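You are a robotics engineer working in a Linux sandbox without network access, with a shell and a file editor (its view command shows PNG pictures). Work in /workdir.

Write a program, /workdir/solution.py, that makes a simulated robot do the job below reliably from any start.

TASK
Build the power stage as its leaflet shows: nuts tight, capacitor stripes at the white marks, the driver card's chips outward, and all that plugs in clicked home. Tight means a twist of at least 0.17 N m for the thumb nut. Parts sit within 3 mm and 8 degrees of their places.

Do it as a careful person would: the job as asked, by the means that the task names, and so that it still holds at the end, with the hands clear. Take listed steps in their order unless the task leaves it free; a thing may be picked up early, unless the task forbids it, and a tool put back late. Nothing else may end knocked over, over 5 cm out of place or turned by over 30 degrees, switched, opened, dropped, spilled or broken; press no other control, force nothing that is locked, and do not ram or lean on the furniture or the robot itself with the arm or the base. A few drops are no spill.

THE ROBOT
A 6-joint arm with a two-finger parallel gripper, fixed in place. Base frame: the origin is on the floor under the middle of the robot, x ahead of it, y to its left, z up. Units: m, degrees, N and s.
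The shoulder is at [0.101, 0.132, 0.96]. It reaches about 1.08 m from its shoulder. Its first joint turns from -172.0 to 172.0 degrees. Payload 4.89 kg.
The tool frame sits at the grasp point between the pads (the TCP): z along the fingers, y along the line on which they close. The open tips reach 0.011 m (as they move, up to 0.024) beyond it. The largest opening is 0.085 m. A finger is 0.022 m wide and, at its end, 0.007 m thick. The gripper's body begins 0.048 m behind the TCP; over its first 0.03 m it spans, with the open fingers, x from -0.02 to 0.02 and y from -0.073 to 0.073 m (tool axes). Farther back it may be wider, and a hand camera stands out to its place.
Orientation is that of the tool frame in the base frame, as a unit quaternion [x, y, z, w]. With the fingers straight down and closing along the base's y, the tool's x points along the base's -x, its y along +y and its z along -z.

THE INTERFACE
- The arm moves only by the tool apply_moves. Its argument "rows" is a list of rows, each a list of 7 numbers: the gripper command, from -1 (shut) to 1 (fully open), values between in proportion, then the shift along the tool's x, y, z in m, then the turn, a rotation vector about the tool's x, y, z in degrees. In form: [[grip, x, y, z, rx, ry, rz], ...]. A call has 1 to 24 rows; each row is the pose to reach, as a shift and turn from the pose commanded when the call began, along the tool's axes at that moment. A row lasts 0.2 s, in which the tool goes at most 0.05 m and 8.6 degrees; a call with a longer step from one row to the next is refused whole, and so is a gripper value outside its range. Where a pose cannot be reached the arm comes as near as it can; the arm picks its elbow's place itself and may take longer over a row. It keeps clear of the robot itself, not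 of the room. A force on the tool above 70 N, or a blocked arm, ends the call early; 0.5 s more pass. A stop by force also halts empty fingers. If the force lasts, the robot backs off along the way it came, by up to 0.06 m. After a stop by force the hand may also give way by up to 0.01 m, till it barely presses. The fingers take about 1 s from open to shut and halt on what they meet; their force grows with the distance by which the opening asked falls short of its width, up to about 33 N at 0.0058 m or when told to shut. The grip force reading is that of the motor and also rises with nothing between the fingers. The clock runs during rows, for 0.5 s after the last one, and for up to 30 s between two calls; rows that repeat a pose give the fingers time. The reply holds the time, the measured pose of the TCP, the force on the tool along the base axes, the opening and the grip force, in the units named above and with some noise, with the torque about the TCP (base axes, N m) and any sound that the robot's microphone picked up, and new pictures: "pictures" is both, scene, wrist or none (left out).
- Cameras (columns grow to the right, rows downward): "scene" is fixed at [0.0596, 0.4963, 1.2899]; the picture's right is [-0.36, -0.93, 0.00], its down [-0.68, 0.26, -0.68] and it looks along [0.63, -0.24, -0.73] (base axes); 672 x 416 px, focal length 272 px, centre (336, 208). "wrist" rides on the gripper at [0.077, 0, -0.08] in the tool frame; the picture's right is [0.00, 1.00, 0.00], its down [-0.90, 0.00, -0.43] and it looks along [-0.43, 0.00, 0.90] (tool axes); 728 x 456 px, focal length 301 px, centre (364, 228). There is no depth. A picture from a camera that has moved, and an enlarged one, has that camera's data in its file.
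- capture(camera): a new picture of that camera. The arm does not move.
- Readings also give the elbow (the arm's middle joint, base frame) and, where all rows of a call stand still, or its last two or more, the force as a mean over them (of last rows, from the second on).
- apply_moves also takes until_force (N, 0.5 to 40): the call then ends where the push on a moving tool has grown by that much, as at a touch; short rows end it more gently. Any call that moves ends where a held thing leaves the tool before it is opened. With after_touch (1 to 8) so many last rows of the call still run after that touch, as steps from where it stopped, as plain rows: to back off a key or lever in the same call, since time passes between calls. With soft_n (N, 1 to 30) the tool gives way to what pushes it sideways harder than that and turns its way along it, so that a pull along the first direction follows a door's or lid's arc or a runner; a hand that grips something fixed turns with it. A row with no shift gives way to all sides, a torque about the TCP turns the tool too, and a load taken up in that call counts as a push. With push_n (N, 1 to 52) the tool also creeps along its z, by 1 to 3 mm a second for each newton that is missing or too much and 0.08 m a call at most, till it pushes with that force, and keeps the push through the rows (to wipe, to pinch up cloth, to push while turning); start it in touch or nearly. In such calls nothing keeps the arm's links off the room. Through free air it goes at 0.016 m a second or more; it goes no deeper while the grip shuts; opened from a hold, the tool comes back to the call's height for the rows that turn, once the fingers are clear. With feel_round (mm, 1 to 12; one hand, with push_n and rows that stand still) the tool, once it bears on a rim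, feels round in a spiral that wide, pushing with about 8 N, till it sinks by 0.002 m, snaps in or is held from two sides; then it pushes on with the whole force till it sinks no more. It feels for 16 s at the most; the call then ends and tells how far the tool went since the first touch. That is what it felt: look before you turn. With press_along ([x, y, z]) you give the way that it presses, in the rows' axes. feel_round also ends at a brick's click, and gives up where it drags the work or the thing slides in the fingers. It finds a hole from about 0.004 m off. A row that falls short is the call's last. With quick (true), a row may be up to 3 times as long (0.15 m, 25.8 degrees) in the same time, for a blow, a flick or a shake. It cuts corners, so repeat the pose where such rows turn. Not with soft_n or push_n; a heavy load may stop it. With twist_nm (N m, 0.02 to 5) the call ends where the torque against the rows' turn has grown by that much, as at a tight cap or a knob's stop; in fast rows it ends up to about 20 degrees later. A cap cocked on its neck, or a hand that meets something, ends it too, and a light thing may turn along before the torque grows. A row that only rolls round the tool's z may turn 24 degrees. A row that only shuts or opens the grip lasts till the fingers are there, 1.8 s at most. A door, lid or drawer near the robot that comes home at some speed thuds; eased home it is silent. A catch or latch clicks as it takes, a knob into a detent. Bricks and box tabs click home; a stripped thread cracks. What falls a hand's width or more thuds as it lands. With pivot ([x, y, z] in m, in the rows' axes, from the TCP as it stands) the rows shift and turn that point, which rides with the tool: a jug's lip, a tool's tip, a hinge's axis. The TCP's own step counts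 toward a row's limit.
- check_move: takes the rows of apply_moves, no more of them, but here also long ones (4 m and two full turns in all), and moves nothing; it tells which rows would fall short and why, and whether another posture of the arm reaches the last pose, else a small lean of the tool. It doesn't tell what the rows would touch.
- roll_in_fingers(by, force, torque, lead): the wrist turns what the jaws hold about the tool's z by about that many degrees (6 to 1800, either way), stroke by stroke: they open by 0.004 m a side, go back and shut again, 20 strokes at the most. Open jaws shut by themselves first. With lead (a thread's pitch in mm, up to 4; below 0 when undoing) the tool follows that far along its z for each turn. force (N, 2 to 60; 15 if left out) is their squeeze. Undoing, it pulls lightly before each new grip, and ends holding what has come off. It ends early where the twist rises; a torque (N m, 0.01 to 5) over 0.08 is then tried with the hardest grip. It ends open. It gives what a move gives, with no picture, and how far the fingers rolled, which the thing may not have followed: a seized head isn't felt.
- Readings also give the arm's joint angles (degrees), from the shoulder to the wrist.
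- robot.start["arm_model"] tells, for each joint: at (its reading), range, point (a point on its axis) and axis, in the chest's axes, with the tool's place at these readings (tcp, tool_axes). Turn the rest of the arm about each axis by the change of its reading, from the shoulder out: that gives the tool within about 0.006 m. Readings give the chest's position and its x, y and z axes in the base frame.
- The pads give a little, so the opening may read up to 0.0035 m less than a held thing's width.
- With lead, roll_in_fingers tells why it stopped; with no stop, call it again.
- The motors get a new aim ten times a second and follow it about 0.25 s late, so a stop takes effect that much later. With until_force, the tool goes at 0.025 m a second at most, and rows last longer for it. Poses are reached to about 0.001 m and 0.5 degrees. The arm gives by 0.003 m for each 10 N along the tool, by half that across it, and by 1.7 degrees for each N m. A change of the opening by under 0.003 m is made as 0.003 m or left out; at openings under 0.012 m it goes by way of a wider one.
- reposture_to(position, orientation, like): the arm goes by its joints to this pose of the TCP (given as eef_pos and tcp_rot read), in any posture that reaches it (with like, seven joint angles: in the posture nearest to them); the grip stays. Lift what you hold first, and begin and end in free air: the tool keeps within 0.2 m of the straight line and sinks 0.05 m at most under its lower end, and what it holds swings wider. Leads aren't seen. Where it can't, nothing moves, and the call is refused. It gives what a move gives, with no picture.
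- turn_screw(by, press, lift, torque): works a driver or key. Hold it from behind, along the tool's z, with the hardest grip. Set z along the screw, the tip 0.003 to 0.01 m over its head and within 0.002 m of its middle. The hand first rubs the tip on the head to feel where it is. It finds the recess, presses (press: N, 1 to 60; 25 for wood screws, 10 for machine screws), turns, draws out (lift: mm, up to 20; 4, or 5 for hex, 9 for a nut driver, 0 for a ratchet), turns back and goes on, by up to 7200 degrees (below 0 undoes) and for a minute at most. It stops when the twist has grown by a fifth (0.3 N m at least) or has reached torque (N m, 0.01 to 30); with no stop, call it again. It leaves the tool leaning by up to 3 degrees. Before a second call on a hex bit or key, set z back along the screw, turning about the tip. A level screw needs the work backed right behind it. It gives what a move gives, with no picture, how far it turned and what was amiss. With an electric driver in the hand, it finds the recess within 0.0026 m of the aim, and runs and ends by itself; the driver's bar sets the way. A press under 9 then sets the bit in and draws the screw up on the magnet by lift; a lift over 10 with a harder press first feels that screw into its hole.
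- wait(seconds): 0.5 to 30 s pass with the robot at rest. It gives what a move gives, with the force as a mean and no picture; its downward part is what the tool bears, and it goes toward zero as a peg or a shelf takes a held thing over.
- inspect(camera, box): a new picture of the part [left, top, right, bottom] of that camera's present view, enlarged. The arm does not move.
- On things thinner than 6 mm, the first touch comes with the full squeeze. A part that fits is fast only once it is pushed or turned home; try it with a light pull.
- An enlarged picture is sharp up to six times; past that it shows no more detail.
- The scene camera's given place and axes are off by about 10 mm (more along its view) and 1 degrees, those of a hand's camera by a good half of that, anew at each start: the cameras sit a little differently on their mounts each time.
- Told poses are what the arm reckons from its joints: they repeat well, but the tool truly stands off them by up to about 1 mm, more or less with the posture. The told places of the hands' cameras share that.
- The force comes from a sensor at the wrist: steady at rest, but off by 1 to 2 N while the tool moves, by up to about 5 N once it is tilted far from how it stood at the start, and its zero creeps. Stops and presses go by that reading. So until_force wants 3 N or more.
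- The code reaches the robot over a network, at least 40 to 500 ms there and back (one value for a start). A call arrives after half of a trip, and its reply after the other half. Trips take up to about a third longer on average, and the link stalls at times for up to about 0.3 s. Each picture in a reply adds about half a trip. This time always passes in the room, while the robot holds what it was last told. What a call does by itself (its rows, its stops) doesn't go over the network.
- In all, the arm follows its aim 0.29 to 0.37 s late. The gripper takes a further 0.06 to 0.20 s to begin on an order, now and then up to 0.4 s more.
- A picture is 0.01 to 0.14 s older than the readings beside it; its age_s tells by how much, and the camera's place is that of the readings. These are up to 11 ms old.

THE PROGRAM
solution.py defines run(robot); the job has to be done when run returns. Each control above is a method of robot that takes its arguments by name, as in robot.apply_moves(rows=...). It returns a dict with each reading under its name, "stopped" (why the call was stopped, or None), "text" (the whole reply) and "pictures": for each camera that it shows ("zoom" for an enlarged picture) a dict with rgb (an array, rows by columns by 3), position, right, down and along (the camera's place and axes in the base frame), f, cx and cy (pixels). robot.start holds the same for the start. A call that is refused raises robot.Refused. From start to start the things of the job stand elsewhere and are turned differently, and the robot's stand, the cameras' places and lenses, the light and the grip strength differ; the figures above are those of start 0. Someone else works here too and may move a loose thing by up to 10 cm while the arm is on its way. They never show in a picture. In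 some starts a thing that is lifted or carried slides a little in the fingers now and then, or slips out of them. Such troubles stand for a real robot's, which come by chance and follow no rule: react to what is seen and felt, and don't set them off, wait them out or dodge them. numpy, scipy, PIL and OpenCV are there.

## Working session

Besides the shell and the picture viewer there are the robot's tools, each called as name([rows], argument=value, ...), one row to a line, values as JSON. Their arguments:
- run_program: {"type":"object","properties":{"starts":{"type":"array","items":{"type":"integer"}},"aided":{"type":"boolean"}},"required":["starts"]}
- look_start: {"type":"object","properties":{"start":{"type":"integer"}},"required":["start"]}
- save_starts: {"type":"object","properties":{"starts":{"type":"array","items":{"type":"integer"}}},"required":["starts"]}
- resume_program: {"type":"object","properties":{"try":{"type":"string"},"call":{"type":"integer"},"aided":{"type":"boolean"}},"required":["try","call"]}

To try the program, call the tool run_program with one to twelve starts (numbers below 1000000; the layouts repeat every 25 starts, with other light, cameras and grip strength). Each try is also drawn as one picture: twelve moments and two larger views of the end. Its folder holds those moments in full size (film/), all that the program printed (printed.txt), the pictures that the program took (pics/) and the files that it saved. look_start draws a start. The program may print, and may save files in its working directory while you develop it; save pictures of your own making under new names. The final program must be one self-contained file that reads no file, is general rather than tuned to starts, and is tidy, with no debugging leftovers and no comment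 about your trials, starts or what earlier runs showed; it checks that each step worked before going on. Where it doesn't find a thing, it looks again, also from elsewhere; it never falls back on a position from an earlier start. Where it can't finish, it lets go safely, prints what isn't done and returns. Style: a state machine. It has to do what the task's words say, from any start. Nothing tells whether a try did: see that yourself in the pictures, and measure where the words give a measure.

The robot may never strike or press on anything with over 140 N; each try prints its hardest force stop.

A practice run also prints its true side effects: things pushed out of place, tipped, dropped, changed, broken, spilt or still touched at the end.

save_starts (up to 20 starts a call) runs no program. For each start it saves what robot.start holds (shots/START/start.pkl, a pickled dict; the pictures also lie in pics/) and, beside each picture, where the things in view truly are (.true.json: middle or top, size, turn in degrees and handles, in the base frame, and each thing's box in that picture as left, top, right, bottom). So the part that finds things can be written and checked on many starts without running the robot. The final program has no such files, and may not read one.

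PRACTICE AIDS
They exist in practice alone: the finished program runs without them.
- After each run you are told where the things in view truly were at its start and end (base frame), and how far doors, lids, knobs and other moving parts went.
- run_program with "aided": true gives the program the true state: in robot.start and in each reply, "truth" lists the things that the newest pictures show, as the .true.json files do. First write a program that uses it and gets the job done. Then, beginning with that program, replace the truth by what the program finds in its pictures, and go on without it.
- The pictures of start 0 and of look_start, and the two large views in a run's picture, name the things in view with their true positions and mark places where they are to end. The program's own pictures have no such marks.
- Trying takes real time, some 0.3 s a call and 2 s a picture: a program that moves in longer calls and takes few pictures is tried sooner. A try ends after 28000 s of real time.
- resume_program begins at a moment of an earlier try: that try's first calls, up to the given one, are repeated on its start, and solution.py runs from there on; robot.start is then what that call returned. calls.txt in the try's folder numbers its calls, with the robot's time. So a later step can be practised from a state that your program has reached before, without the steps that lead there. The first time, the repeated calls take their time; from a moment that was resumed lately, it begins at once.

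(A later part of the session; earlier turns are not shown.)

View /workdir/pics/m0.png

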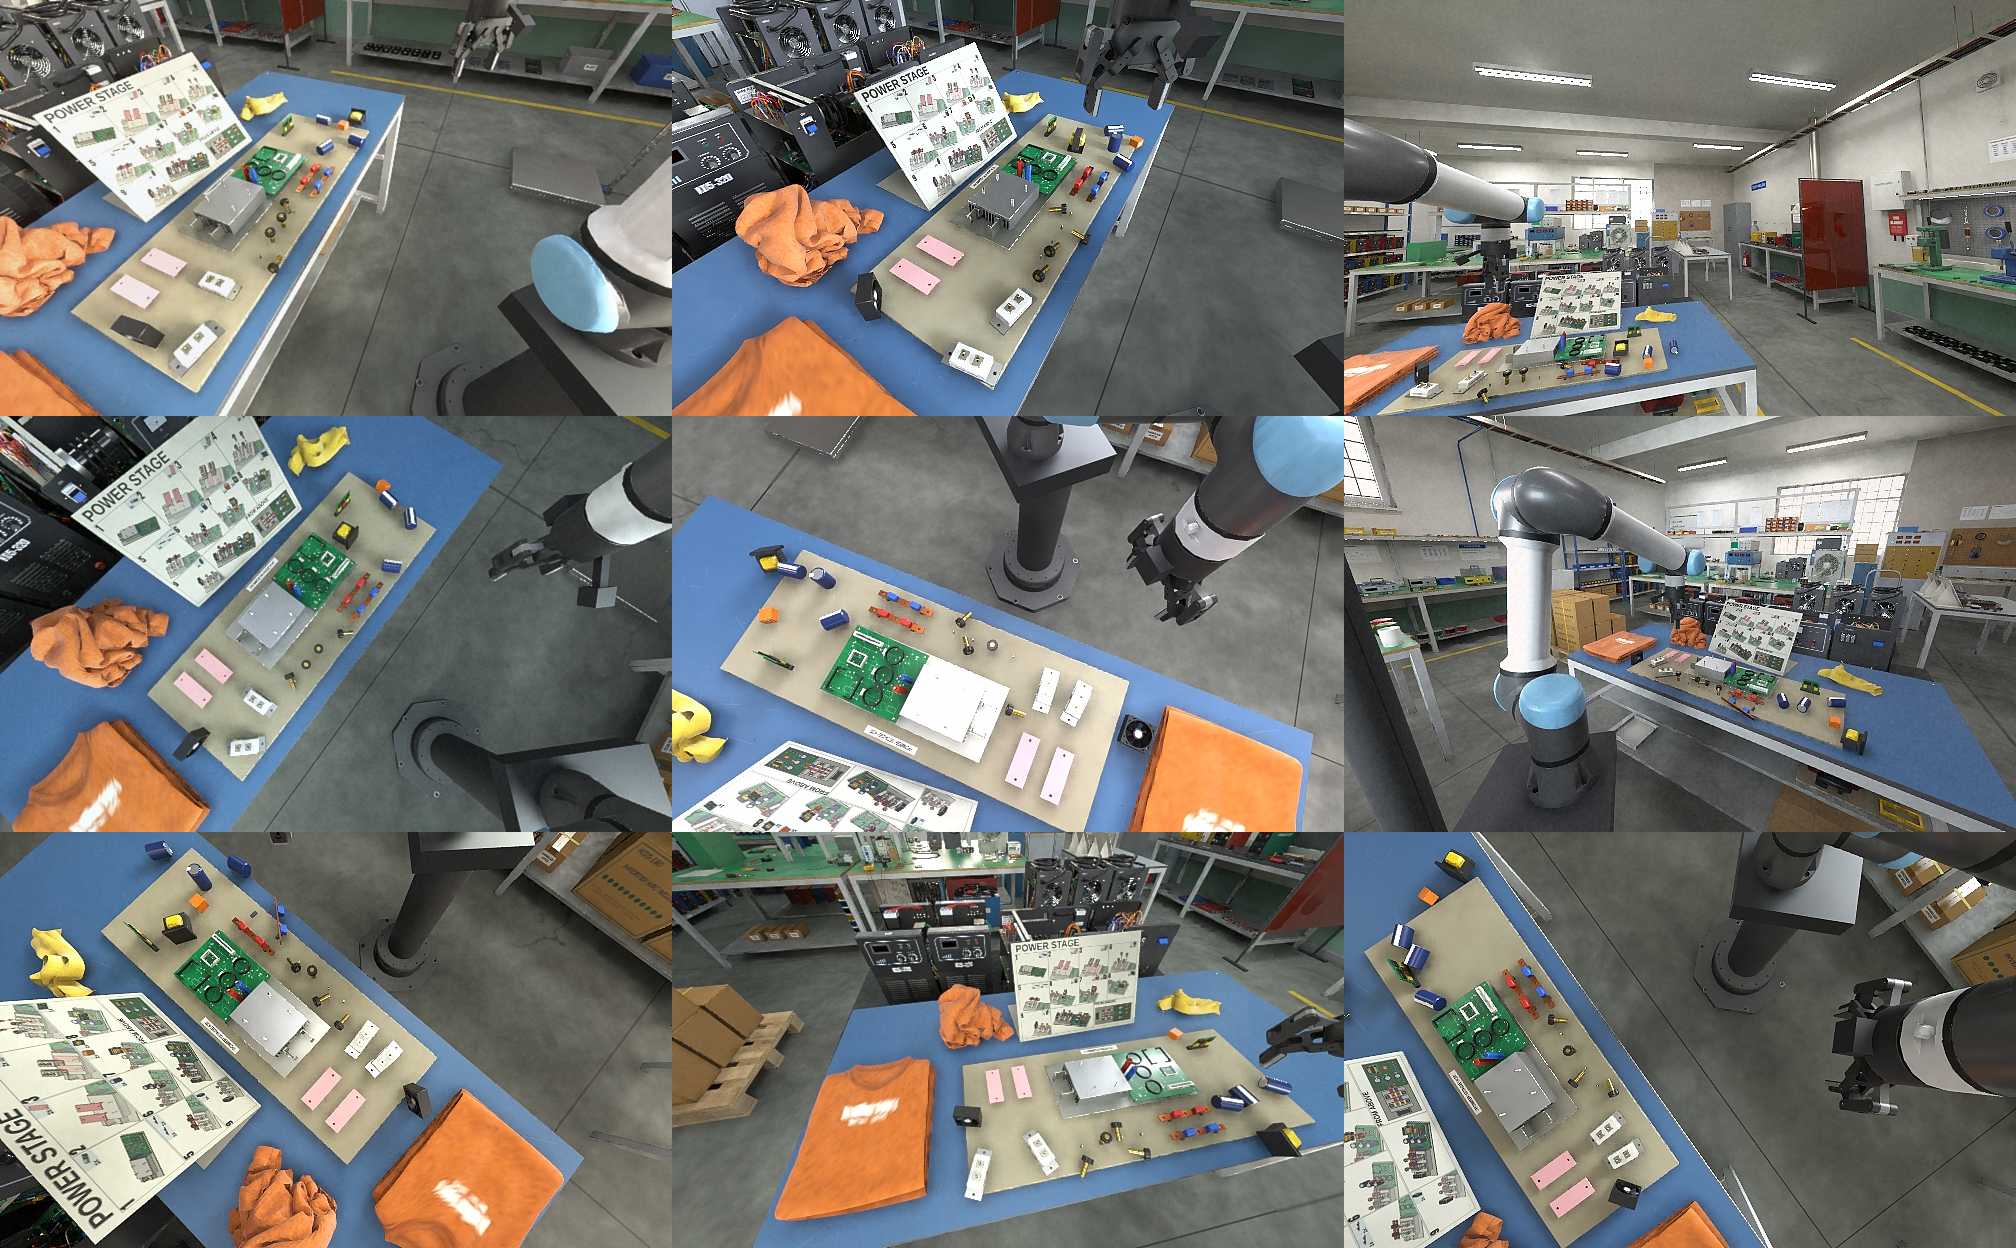

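```bash
cd /workdir; python3 -c "
import json,pickle,numpy as np
c=np.sqrt(.5)
def uv(p): return np.array([c*(p[0]-p[1]),c*(p[0]+p[1]),p[2]])
for s in range(20):
    t=json.load(open(f'shots/{s}/pics/000_scene.true.json'))['things']
    t2=json.load(open(f'shots/{s}/pics/000_wrist.true.json'))['things']
    if len(t2)>len(t): t=t2
    pl=[x for x in t if 'pink' in x['name']]
    o=uv(pl[0]['centre'])
    print('==',s,len(t),np.round(o,3),pl[0]['yaw'], pl[1]['yaw'])
    print('   ',' | '.join('%s %d,%d,%d y%d t%d'%(x['name'].split()[-1][:3],*np.round((uv(x['centre'])-[o[0],o[1],.75])*1000),(x['yaw']+45+180)%360-180,x['tilt']) for x in t))
"
```

```text
== 0 16 [-0.18   0.897  0.759] -45.0 -45.0
    pla 0,0,9 y0 t0 | mod 5,-151,19 y4 t0 | pla -75,0,9 y0 t0 | mod -104,-196,19 y-101 t0 | fan -129,-95,30 y8 t0 | nut 99,-235,10 y-41 t77 | nut 151,-190,20 y0 t0 | nut 200,-190,20 y0 t0 | nut 255,-167,10 y-76 t77 | bar 385,-165,16 y0 t0 | bar 385,-210,16 y0 t0 | cap 522,-151,18 y-108 t90 | cap 597,-232,17 y-15 t89 | cap 675,-73,18 y176 t90 | tra 742,-174,12 y-87 t93 | rel 677,-147,11 y84 t90
== 1 16 [-0.13   0.847  0.759] -45.0 -45.0
    pla 0,0,9 y0 t0 | mod -32,-202,19 y-100 t0 | pla -75,0,9 y0 t0 | mod -146,-193,19 y-170 t0 | fan -158,22,30 y-44 t0 | nut 65,-211,10 y-57 t77 | nut 131,-203,10 y-61 t77 | nut 197,-236,6 y-88 t102 | nut 245,-159,10 y55 t76 | bar 385,-165,16 y0 t0 | bar 385,-210,16 y0 t0 | cap 508,-238,17 y164 t89 | cap 586,-185,25 y35 t0 | cap 670,-156,18 y-141 t90 | tra 535,-86,28 y12 t0 | rel 651,-235,11 y-20 t90
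== 2 16 [-0.18   0.797  0.759] -45.0 -45.0
    pla 0,0,9 y0 t0 | mod 30,-160,19 y-13 t0 | pla -75,0,9 y0 t0 | mod -88,-180,19 y72 t0 | fan -153,-106,30 y-135 t0 | nut 115,-247,5 y-65 t58 | nut 151,-190,20 y0 t0 | nut 200,-190,20 y0 t0 | nut 332,-161,12 y-35 t88 | bar 452,-172,12 y-3 t90 | bar 385,-210,16 y0 t0 | cap 503,-227,18 y-114 t90 | cap 632,-156,18 y168 t90 | cap 745,-121,8 y-6 t90 | tra 525,-113,22 y-5 t93 | rel 629,-214,11 y-87 t90
== 3 16 [-0.231  0.897  0.759] -45.0 -45.0
    pla 0,0,9 y0 t0 | mod 6,-150,19 y4 t0 | pla -75,0,9 y0 t0 | mod -92,-194,19 y43 t0 | fan -156,-93,30 y-88 t0 | nut 94,-185,10 y-49 t77 | nut 150,-190,20 y0 t0 | nut 201,-190,20 y0 t0 | nut 279,-217,10 y17 t76 | bar 385,-165,16 y0 t0 | bar 385,-210,16 y0 t0 | cap 508,-203,18 y29 t90 | cap 665,-162,18 y131 t90 | cap 678,-74,18 y169 t90 | tra 506,-42,22 y-176 t93 | rel 716,-29,6 y171 t90
== 4 16 [-0.23   0.797  0.759] -45.0 -45.0
    pla 0,0,9 y0 t0 | mod 4,-150,19 y4 t0 | pla -75,0,9 y0 t0 | mod -65,-150,19 y-6 t0 | fan -203,-139,2 y32 t90 | nut 49,-81,10 y134 t77 | nut 150,-190,20 y0 t0 | nut 207,-173,10 y-99 t77 | nut 238,-228,9 y-106 t73 | bar 385,-165,16 y0 t0 | bar 385,-210,16 y0 t0 | cap 509,-109,18 y-44 t90 | cap 585,-185,25 y35 t0 | cap 672,-176,18 y-80 t90 | tra 735,-181,17 y-147 t138 | rel 662,-58,11 y-146 t90
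== 5 16 [-0.129  0.797  0.759] -45.0 -45.0
    pla 0,0,9 y0 t0 | mod 24,-180,19 y-46 t0 | pla -76,1,9 y0 t0 | mod -71,-112,19 y-15 t0 | fan -176,-148,20 y-2 t0 | nut 100,-190,20 y0 t0 | nut 158,-152,10 y165 t77 | nut 206,-159,10 y179 t77 | nut 281,-180,10 y-67 t77 | bar 384,-165,16 y0 t0 | bar 383,-233,9 y164 t74 | cap 508,-125,17 y-154 t90 | cap 576,-107,17 y172 t90 | cap 670,-28,17 y121 t90 | tra 723,-201,12 y-99 t93 | rel 671,-145,11 y-175 t90
== 6 16 [-0.18   0.797  0.759] -45.0 -45.0
    pla 0,0,9 y0 t0 | mod 6,-150,19 y4 t0 | pla -75,0,9 y0 t0 | mod -65,-150,19 y-6 t0 | fan -176,-127,27 y-121 t15 | nut 69,-151,10 y-140 t77 | nut 144,-159,10 y-46 t76 | nut 200,-190,20 y0 t0 | nut 258,-177,10 y-61 t77 | bar 385,-165,16 y0 t0 | bar 363,-244,6 y-38 t107 | cap 552,-281,8 y-82 t90 | cap 586,-185,25 y35 t0 | cap 748,-171,8 y-34 t90 | tra 533,-55,22 y60 t93 | rel 552,-136,11 y-177 t90
== 7 16 [-0.33   0.797  0.759] -45.0 -45.0
    pla 0,0,9 y0 t0 | mod 4,-183,19 y21 t0 | pla -75,0,9 y0 t0 | mod -136,-201,19 y158 t0 | fan -148,-85,30 y-104 t0 | nut 91,-232,9 y-130 t72 | nut 151,-190,20 y0 t0 | nut 196,-176,10 y-25 t78 | nut 220,-227,10 y94 t76 | bar 385,-165,16 y0 t0 | bar 385,-210,16 y0 t0 | cap 500,-162,18 y-111 t90 | cap 559,-153,18 y-174 t90 | cap 668,-142,18 y55 t90 | tra 552,-261,18 y102 t98 | rel 539,82,11 y21 t90
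== 8 16 [-0.23   0.897  0.759] -45.0 -45.0
    pla 0,0,9 y0 t0 | mod 5,-151,19 y4 t0 | pla -75,0,9 y0 t0 | mod -65,-150,19 y-6 t0 | fan -134,-112,30 y-54 t0 | nut 76,-215,10 y-61 t77 | nut 141,-163,10 y-124 t77 | nut 200,-190,20 y0 t0 | nut 281,-203,10 y-79 t77 | bar 385,-165,16 y0 t0 | bar 385,-211,16 y0 t0 | cap 491,10,18 y122 t90 | cap 596,-19,18 y33 t90 | cap 658,-18,18 y-135 t90 | tra 738,-218,12 y27 t93 | rel 718,-116,6 y108 t112
== 9 16 [0.747 0.48  0.759] -135.0 -135.0
    pla 0,0,9 y-90 t0 | mod -151,-5,19 y-86 t0 | pla 0,75,9 y-90 t0 | mod -150,65,19 y-96 t0 | fan -95,129,30 y-82 t0 | nut -209,-81,10 y147 t77 | nut -211,-124,10 y58 t77 | nut -218,-199,10 y5 t76 | nut -191,-250,20 y-90 t0 | bar -165,-385,16 y-90 t0 | bar -223,-354,7 y107 t90 | cap -212,-502,18 y48 t90 | cap -154,-547,18 y-4 t90 | cap -192,-602,18 y33 t90 | tra -28,-510,22 y94 t93 | rel 114,-629,1 y102 t90
== 10 16 [-0.18   0.897  0.759] -45.0 -45.0
    pla 0,0,9 y0 t0 | mod 5,-151,19 y4 t0 | pla -75,0,9 y0 t0 | mod -81,-192,19 y-138 t0 | fan -129,-95,30 y8 t0 | nut 64,-190,10 y55 t77 | nut 151,-190,20 y0 t0 | nut 200,-190,20 y0 t0 | nut 264,-199,10 y99 t77 | bar 385,-165,16 y0 t0 | bar 385,-210,16 y0 t0 | cap 495,-160,17 y-72 t90 | cap 605,-206,17 y-152 t90 | cap 670,-211,17 y-170 t90 | tra 508,-92,22 y15 t93 | rel 693,-54,11 y116 t90
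== 11 16 [-0.28   0.897  0.759] -45.0 -45.0
    pla 0,0,9 y0 t0 | mod 5,-149,19 y4 t0 | pla -75,0,9 y0 t0 | mod -138,-112,19 y-140 t0 | fan -128,-207,30 y152 t0 | nut 125,-228,10 y120 t77 | nut 150,-190,20 y0 t0 | nut 200,-190,20 y0 t0 | nut 281,-234,8 y-48 t70 | bar 385,-165,16 y0 t0 | bar 385,-209,16 y0 t0 | cap 517,-159,17 y146 t90 | cap 596,-49,17 y-134 t90 | cap 673,-57,17 y-123 t90 | tra 734,-165,12 y102 t93 | rel 536,71,11 y-143 t90
== 12 16 [-0.23   0.797  0.759] -45.0 -45.0
    pla 0,0,9 y0 t0 | mod -10,-171,19 y-1 t0 | pla -75,0,9 y0 t0 | mod -133,-164,19 y80 t0 | fan -201,1,2 y-67 t90 | nut 57,-223,10 y179 t77 | nut 185,-156,10 y-61 t77 | nut 246,-174,10 y152 t77 | nut 261,-217,10 y160 t77 | bar 384,-165,16 y0 t0 | bar 385,-209,16 y0 t0 | cap 499,-187,18 y-67 t90 | cap 583,-211,18 y176 t90 | cap 723,-149,12 y-141 t78 | tra 508,-42,22 y-104 t93 | rel 543,-266,4 y-81 t90
== 13 16 [-0.28   0.897  0.759] -45.0 -45.0
    pla 0,0,9 y0 t0 | mod 22,-169,19 y-23 t0 | pla -75,0,9 y0 t0 | mod -148,-183,19 y-153 t0 | fan -199,-68,2 y-142 t90 | nut 90,-241,6 y-113 t58 | nut 114,-158,10 y-73 t77 | nut 200,-190,20 y0 t0 | nut 254,-155,10 y174 t77 | bar 385,-165,16 y0 t0 | bar 385,-209,16 y0 t0 | cap 520,-169,18 y140 t90 | cap 590,-119,18 y-90 t90 | cap 626,-21,18 y-166 t90 | tra 529,-38,22 y-113 t93 | rel 720,-127,6 y-139 t80
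== 14 16 [-0.18   0.747  0.759] -45.0 -45.0
    pla 0,0,9 y0 t0 | mod 4,-150,19 y4 t0 | pla -76,1,9 y0 t0 | mod -110,-161,19 y-92 t0 | fan -142,36,30 y72 t0 | nut 46,-231,10 y-47 t77 | nut 148,-214,10 y-86 t77 | nut 200,-156,10 y63 t77 | nut 261,-200,10 y50 t77 | bar 384,-165,16 y0 t0 | bar 385,-209,16 y0 t0 | cap 520,-185,25 y-50 t0 | cap 600,-170,18 y-155 t90 | cap 675,-195,18 y134 t90 | tra 530,-29,22 y-153 t93 | rel 662,-139,11 y-155 t90
== 15 16 [-0.13   0.847  0.759] -45.0 -45.0
    pla 0,0,9 y0 t0 | mod 33,-209,19 y65 t0 | pla -75,0,9 y0 t0 | mod -65,-150,19 y-6 t0 | fan -130,-95,30 y8 t0 | nut 49,-138,10 y-141 t77 | nut 150,-190,20 y0 t0 | nut 200,-190,20 y0 t0 | nut 242,-177,10 y106 t78 | bar 385,-165,16 y0 t0 | bar 385,-210,16 y0 t0 | cap 517,-269,8 y-80 t90 | cap 573,-110,18 y-177 t90 | cap 613,-30,18 y5 t90 | tra 636,-260,16 y-2 t108 | rel 652,59,11 y10 t90
== 16 16 [-0.081  0.847  0.759] -45.0 -45.0
    pla 0,0,9 y0 t0 | mod 19,-132,19 y14 t0 | pla -75,0,9 y0 t0 | mod -49,-199,19 y-13 t0 | fan -123,-206,30 y-157 t0 | nut 61,-214,10 y17 t77 | nut 155,-148,10 y78 t77 | nut 200,-190,20 y0 t0 | nut 233,-235,7 y-48 t104 | bar 327,-181,10 y-3 t111 | bar 385,-210,16 y0 t0 | cap 502,-157,18 y117 t90 | cap 632,-78,18 y-117 t90 | cap 686,-229,17 y87 t89 | tra 535,-86,28 y12 t0 | rel 650,-180,11 y-67 t90
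== 17 16 [-0.081  0.897  0.759] -45.0 -45.0
    pla 0,0,9 y0 t0 | mod 32,-153,19 y-4 t0 | pla -75,0,9 y0 t0 | mod -65,-150,19 y-6 t0 | fan -130,-95,30 y8 t0 | nut 34,-231,10 y-42 t77 | nut 126,-242,6 y-113 t58 | nut 182,-206,10 y143 t77 | nut 279,-171,10 y14 t77 | bar 385,-165,16 y0 t0 | bar 369,-228,7 y24 t90 | cap 506,-215,18 y165 t90 | cap 610,-168,18 y-32 t90 | cap 807,-88,8 y44 t90 | tra 525,-71,22 y-15 t93 | rel 718,-29,6 y103 t112
== 18 16 [-0.13   0.747  0.759] -45.0 -45.0
    pla 0,0,9 y0 t0 | mod 5,-149,19 y4 t0 | pla -75,0,9 y0 t0 | mod -65,-150,19 y-6 t0 | fan -154,-89,30 y-67 t0 | nut 72,-225,10 y-149 t77 | nut 161,-245,4 y-138 t97 | nut 235,-182,10 y-124 t77 | nut 286,-167,10 y122 t77 | bar 385,-180,11 y0 t117 | bar 385,-210,16 y0 t0 | cap 516,-195,18 y-8 t90 | cap 604,-201,18 y-141 t90 | cap 629,-98,18 y42 t90 | tra 520,-110,22 y-30 t93 | rel 565,53,11 y-88 t90
== 19 16 [-0.08   0.846  0.759] -45.0 -45.0
    pla 0,0,9 y0 t0 | mod 12,-128,19 y-25 t0 | pla -76,1,9 y0 t0 | mod -144,-127,19 y129 t0 | fan -152,29,30 y-89 t0 | nut 74,-214,10 y-16 t77 | nut 147,-154,10 y-175 t77 | nut 202,-234,8 y-113 t68 | nut 250,-190,20 y0 t0 | bar 385,-164,16 y0 t0 | bar 385,-209,16 y0 t0 | cap 492,-215,18 y97 t90 | cap 525,-260,13 y40 t76 | cap 619,-85,18 y178 t90 | tra 526,-98,22 y121 t93 | rel 680,-112,11 y-132 t90
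```

```bash
cd /workdir; mkdir -p dev; cat > dev/exlib.py <<'EOF'
import numpy as np, pickle
from scipy.spatial.transform import Rotation as Rot
C=np.sqrt(.5)
B=np.array([[C,C,0],[-C,C,0],[0,0,1.]])  # columns u,v,z
CAM_P=np.array([0.077,0,-0.08])
CAM_R=np.array([[0,1,0],[-0.903,0,-0.4297],[-0.4297,0,0.903]]).T
def unit(v):
    v=np.array(v,float); return v/np.linalg.norm(v)
class Arm:
    def __init__(s,robot):
        s.r=robot; s.last=robot.start; s.p=np.array(s.last['eef_pos']); s.R=Rot.from_quat(s.last['tcp_rot']).as_matrix(); s.g=1.0
    def go(s,p,R,g=None,step=0.045,ang=8.0,hold=0,**kw):
        p=np.array(p,float)
        if g is not None: s.g=g
        rv=Rot.from_matrix(s.R.T@R).as_rotvec(); d=p-s.p
        n=max(1,int(np.ceil(max(np.linalg.norm(d)/step,np.degrees(np.linalg.norm(rv))/ang))))
        poses=[(s.p+d*k/n,s.R@Rot.from_rotvec(rv*k/n).as_matrix()) for k in range(1,n+1)]
        poses+= [poses[-1]]*hold
        for i in range(0,len(poses),20):
            ch=poses[i:i+20]
            rows=[[s.g,*(s.R.T@(q-s.p)),*Rot.from_matrix(s.R.T@Q).as_rotvec(degrees=True)] for q,Q in ch]
            s.last=s.r.apply_moves(rows=[[float(x) for x in r] for r in rows],**kw)
            if s.last['stopped']:
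                print('STOP',s.last['text'])
                s.p=np.array(s.last['eef_pos']); s.R=Rot.from_quat(s.last['tcp_rot']).as_matrix(); return s.last
            s.p,s.R=ch[-1]
        return s.last
    def look(s,target,az,el,dist,g=None):
        # camera looks at target (uvz); az: heading from +v toward +u, el: degrees from straight down
        a,e=np.radians(az),np.radians(el)
        h=np.array([np.sin(a),np.cos(a),0])
        along=h*np.sin(e)+np.array([0,0,-np.cos(e)])
        down=h*np.cos(e)+np.array([0,0,np.sin(e)])
        right=np.cross(down,along)
        Rc=B@np.array([right,down,along]).T
        R=Rc@CAM_R.T
        u,_,vt=np.linalg.svd(R); R=u@vt
        pc=B@np.array(target)-dist*Rc[:,2]
        print('tcp uvz',B.T@(pc-R@CAM_P))
        return s.go(pc-R@CAM_P,R,g,hold=1)
EOF
cat > dev/e1.py <<'EOF'
def run(robot):
    a=Arm(robot)
    o=B.T@np.array([0.507,0.762,0.75])
    a.go(a.p+[0,0,0.1],a.R)
    a.look(o+[0.2,-0.03,0],0,25,0.50)
    r=robot.capture(camera='wrist'); print(r['text']); print(r.keys())
    a.look(o+[0.2,0.2,0.13],0,55,0.36)
    r=robot.capture(camera='wrist'); print(r['text'])
    for y in (60,170,280):
        for x in (180,360):
            r=robot.inspect(camera='wrist',box=[x,y,x+182,y+114])
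    print(r['text']); print({k:(v.shape if hasattr(v,'shape') else v) for k,v in r['pictures']['zoom'].items()})
EOF
cat dev/exlib.py dev/e1.py > solution.py
```

```text
(no output)
```

run_program(starts=[0], aided=true)

```text
start 0: the program ran to its end; ended at 9 s after 11 calls; force stops 0; side effects: none; picture: runs/003_start0/film.png
truly, at the start (base frame, m): pink insulator plate middle [0.507, 0.762, 0.759], turned -45.0 degrees; white switching module middle [0.404, 0.652, 0.769], turned -41.0 degrees; pink insulator plate middle [0.454, 0.815, 0.759], turned -45.0 degrees; white switching module middle [0.295, 0.697, 0.769], turned -146.0 degrees; small square fan middle [0.348, 0.786, 0.78], turned -37.0 degrees; thumb nut middle [0.411, 0.526, 0.76], turned -86.0 degrees; thumb nut middle [0.479, 0.521, 0.77], turned -45.0 degrees; thumb nut middle [0.514, 0.486, 0.77], turned -45.0 degrees; thumb nut middle [0.569, 0.464, 0.76], turned -121.0 degrees; red bus bar middle [0.663, 0.373, 0.766], turned -45.0 degrees; blue bus bar middle [0.631, 0.341, 0.766], turned -45.0 degrees; striped capacitor middle [0.769, 0.286, 0.768], turned -153.0 degrees; striped capacitor middle [0.765, 0.176, 0.767], turned -60.0 degrees; striped capacitor middle [0.933, 0.233, 0.768], turned 131.0 degrees; main transformer middle [0.909, 0.114, 0.762], turned -132.0 degrees; orange start relay middle [0.882, 0.179, 0.761], turned 39.0 degrees
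truly, at the end (base frame, m): pink insulator plate middle [0.507, 0.762, 0.759], turned -45.0 degrees; white switching module middle [0.404, 0.652, 0.769], turned -41.0 degrees; pink insulator plate middle [0.454, 0.815, 0.759], turned -45.0 degrees; white switching module middle [0.295, 0.697, 0.769], turned -146.0 degrees; small square fan middle [0.348, 0.786, 0.78], turned -37.0 degrees; thumb nut middle [0.411, 0.526, 0.76], turned -86.0 degrees; thumb nut middle [0.479, 0.521, 0.77], turned -45.0 degrees; thumb nut middle [0.514, 0.486, 0.77], turned -45.0 degrees; thumb nut middle [0.569, 0.464, 0.76], turned -121.0 degrees; red bus bar middle [0.663, 0.373, 0.766], turned -45.0 degrees; blue bus bar middle [0.631, 0.341, 0.766], turned -45.0 degrees; striped capacitor middle [0.769, 0.286, 0.768], turned -153.0 degrees; striped capacitor middle [0.765, 0.176, 0.767], turned -60.0 degrees; striped capacitor middle [0.933, 0.233, 0.768], turned 131.0 degrees; main transformer middle [0.909, 0.114, 0.762], turned -132.0 degrees; orange start relay middle [0.882, 0.179, 0.761], turned 39.0 degrees
tcp uvz [0.01968777 0.73238175 1.12255451]
taken
dict_keys(['stopped', 'text', 'taken', 'truth', 'pictures'])
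tcp uvz [0.01968777 0.90886388 1.05487259]
taken
4.00 times; it has an f, cx and cy of its own
{'position': (3,), 'right': (3,), 'down': (3,), 'along': (3,), 'f': 1202.9, 'cx': 16.0, 'cy': -208.0, 'age_s': 0.019, 'rgb': (456, 728, 3)}
```

```bash
cd /workdir; ls -R runs/003_start0; cat runs/003_start0/calls.txt
```

```text
runs/003_start0:
calls.txt
film
film.png
pics
printed.txt
solution.py

runs/003_start0/film:
00_0s.png
01_0s.png
02_0s.png
03_5s.png
04_5s.png
05_5s.png
06_5s.png
07_5s.png
08_5s.png
09_9s.png
10_9s.png
11_9s.png

runs/003_start0/pics:
000_scene.json
000_scene.png
000_wrist.json
000_wrist.png
003_wrist.json
003_wrist.png
006_wrist.json
006_wrist.png
007_zoom.json
007_zoom.png
008_zoom.json
008_zoom.png
009_zoom.json
009_zoom.png
010_zoom.json
010_zoom.png
011_zoom.json
011_zoom.png
012_zoom.json
012_zoom.png
1 1.4 s apply_moves
2 4.9 s apply_moves
3 5.1 s capture
4 7.2 s apply_moves
5 7.3 s capture
6 7.6 s inspect
7 7.9 s inspect
8 8.2 s inspect
9 8.5 s inspect
10 8.7 s inspect
11 9.0 s inspect
```

View /workdir/runs/003_start0/film.png

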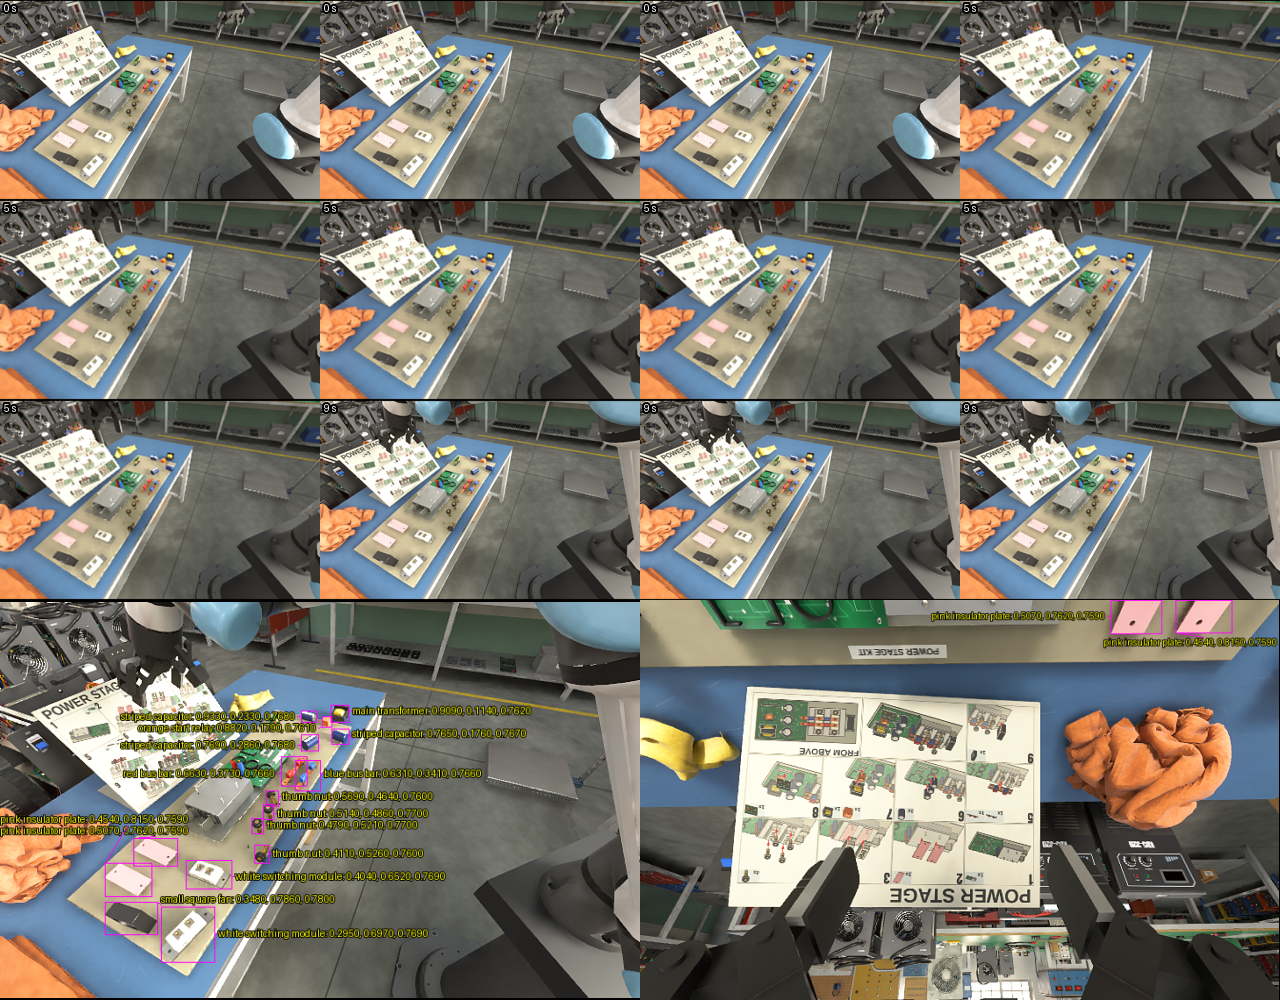

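```bash
cd /workdir; cat > dev/e1.py <<'EOF'
def run(robot):
    a=Arm(robot)
    o=B.T@np.array([0.507,0.762,0.75])
    a.go(a.p+[0,0,0.1],a.R)
    a.look(o+[0.26,0.27,0.19],0,62,0.36)
    r=robot.capture(camera='wrist')
    for y in (20,96,172,248):
        for x in (180,300,420):
            r=robot.inspect(camera='wrist',box=[x,y,x+124,y+78])
    a.look(o+[0.26,-0.0,0.0],0,10,0.30)
    r=robot.capture(camera='wrist')
    for y in (60,170):
        for x in (100,280,460):
            r=robot.inspect(camera='wrist',box=[x,y,x+182,y+114])
EOF
cat dev/exlib.py dev/e1.py > solution.py
```

```text
(no output)
```

run_program(starts=[0])

```text
start 0: the program ran to its end; ended at 13 s after 23 calls; force stops 0; side effects: none; picture: runs/004_start0/film.png
truly, at the start (base frame, m): pink insulator plate middle [0.507, 0.762, 0.759], turned -45.0 degrees; white switching module middle [0.404, 0.652, 0.769], turned -41.0 degrees; pink insulator plate middle [0.454, 0.815, 0.759], turned -45.0 degrees; white switching module middle [0.295, 0.697, 0.769], turned -146.0 degrees; small square fan middle [0.348, 0.786, 0.78], turned -37.0 degrees; thumb nut middle [0.411, 0.526, 0.76], turned -86.0 degrees; thumb nut middle [0.479, 0.521, 0.77], turned -45.0 degrees; thumb nut middle [0.514, 0.486, 0.77], turned -45.0 degrees; thumb nut middle [0.569, 0.464, 0.76], turned -121.0 degrees; red bus bar middle [0.663, 0.373, 0.766], turned -45.0 degrees; blue bus bar middle [0.631, 0.341, 0.766], turned -45.0 degrees; striped capacitor middle [0.769, 0.286, 0.768], turned -153.0 degrees; striped capacitor middle [0.765, 0.176, 0.767], turned -60.0 degrees; striped capacitor middle [0.933, 0.233, 0.768], turned 131.0 degrees; main transformer middle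 [0.909, 0.114, 0.762], turned -132.0 degrees; orange start relay middle [0.882, 0.179, 0.761], turned 39.0 degrees
truly, at the end (base frame, m): pink insulator plate middle [0.507, 0.762, 0.759], turned -45.0 degrees; white switching module middle [0.404, 0.652, 0.769], turned -41.0 degrees; pink insulator plate middle [0.454, 0.815, 0.759], turned -45.0 degrees; white switching module middle [0.295, 0.697, 0.769], turned -146.0 degrees; small square fan middle [0.348, 0.786, 0.78], turned -37.0 degrees; thumb nut middle [0.411, 0.526, 0.76], turned -86.0 degrees; thumb nut middle [0.479, 0.521, 0.77], turned -45.0 degrees; thumb nut middle [0.514, 0.486, 0.77], turned -45.0 degrees; thumb nut middle [0.569, 0.464, 0.76], turned -121.0 degrees; red bus bar middle [0.663, 0.373, 0.766], turned -45.0 degrees; blue bus bar middle [0.631, 0.341, 0.766], turned -45.0 degrees; striped capacitor middle [0.769, 0.286, 0.768], turned -153.0 degrees; striped capacitor middle [0.933, 0.233, 0.768], turned 131.0 degrees; green driver card middle [0.932, 0.367, 0.776], turned -45.0 degrees; power chassis middle [0.67, 0.542, 0.793], turned -45.0 degrees; long kitting board middle [0.645, 0.518, 0.751], turned -45.0 degrees
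tcp uvz [0.07968777 0.95895698 1.09060227]
tcp uvz [0.07968777 0.89813344 0.94782267]
```

```bash
cd /workdir; d=$(ls -d runs/* | tail -1); ls $d/pics/*.png; python3 -c "
import glob,numpy as np
from PIL import Image
f=sorted(glob.glob('$d/pics/*zoom.png'))
ims=[np.array(Image.open(x).convert('RGB')) for x in f]
print([i.shape for i in ims])
m=np.vstack([np.hstack(ims[i*3:i*3+3]) for i in range(4)])[::-1,::-1]
Image.fromarray(m).save('pics/leaf.png')
m=np.vstack([np.hstack(ims[12+i*3:12+i*3+3]) for i in range(2)])[::-1,::-1]
Image.fromarray(m).save('pics/fix.png')
"
```

```text
runs/004_start0/pics/000_scene.png
runs/004_start0/pics/000_wrist.png
runs/004_start0/pics/004_wrist.png
runs/004_start0/pics/005_zoom.png
runs/004_start0/pics/006_zoom.png
runs/004_start0/pics/007_zoom.png
runs/004_start0/pics/008_zoom.png
runs/004_start0/pics/009_zoom.png
runs/004_start0/pics/010_zoom.png
runs/004_start0/pics/011_zoom.png
runs/004_start0/pics/012_zoom.png
runs/004_start0/pics/013_zoom.png
runs/004_start0/pics/014_zoom.png
runs/004_start0/pics/015_zoom.png
runs/004_start0/pics/016_zoom.png
runs/004_start0/pics/019_wrist.png
runs/004_start0/pics/020_zoom.png
runs/004_start0/pics/021_zoom.png
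runs/004_start0/pics/022_zoom.png
runs/004_start0/pics/023_zoom.png
runs/004_start0/pics/024_zoom.png
runs/004_start0/pics/025_zoom.png
[(456, 728, 3), (456, 728, 3), (456, 728, 3), (456, 728, 3), (456, 728, 3), (456, 728, 3), (456, 728, 3), (456, 728, 3), (456, 728, 3), (456, 728, 3), (456, 728, 3), (456, 728, 3), (456, 728, 3), (456, 728, 3), (456, 728, 3), (456, 728, 3), (456, 728, 3), (456, 728, 3)]
```

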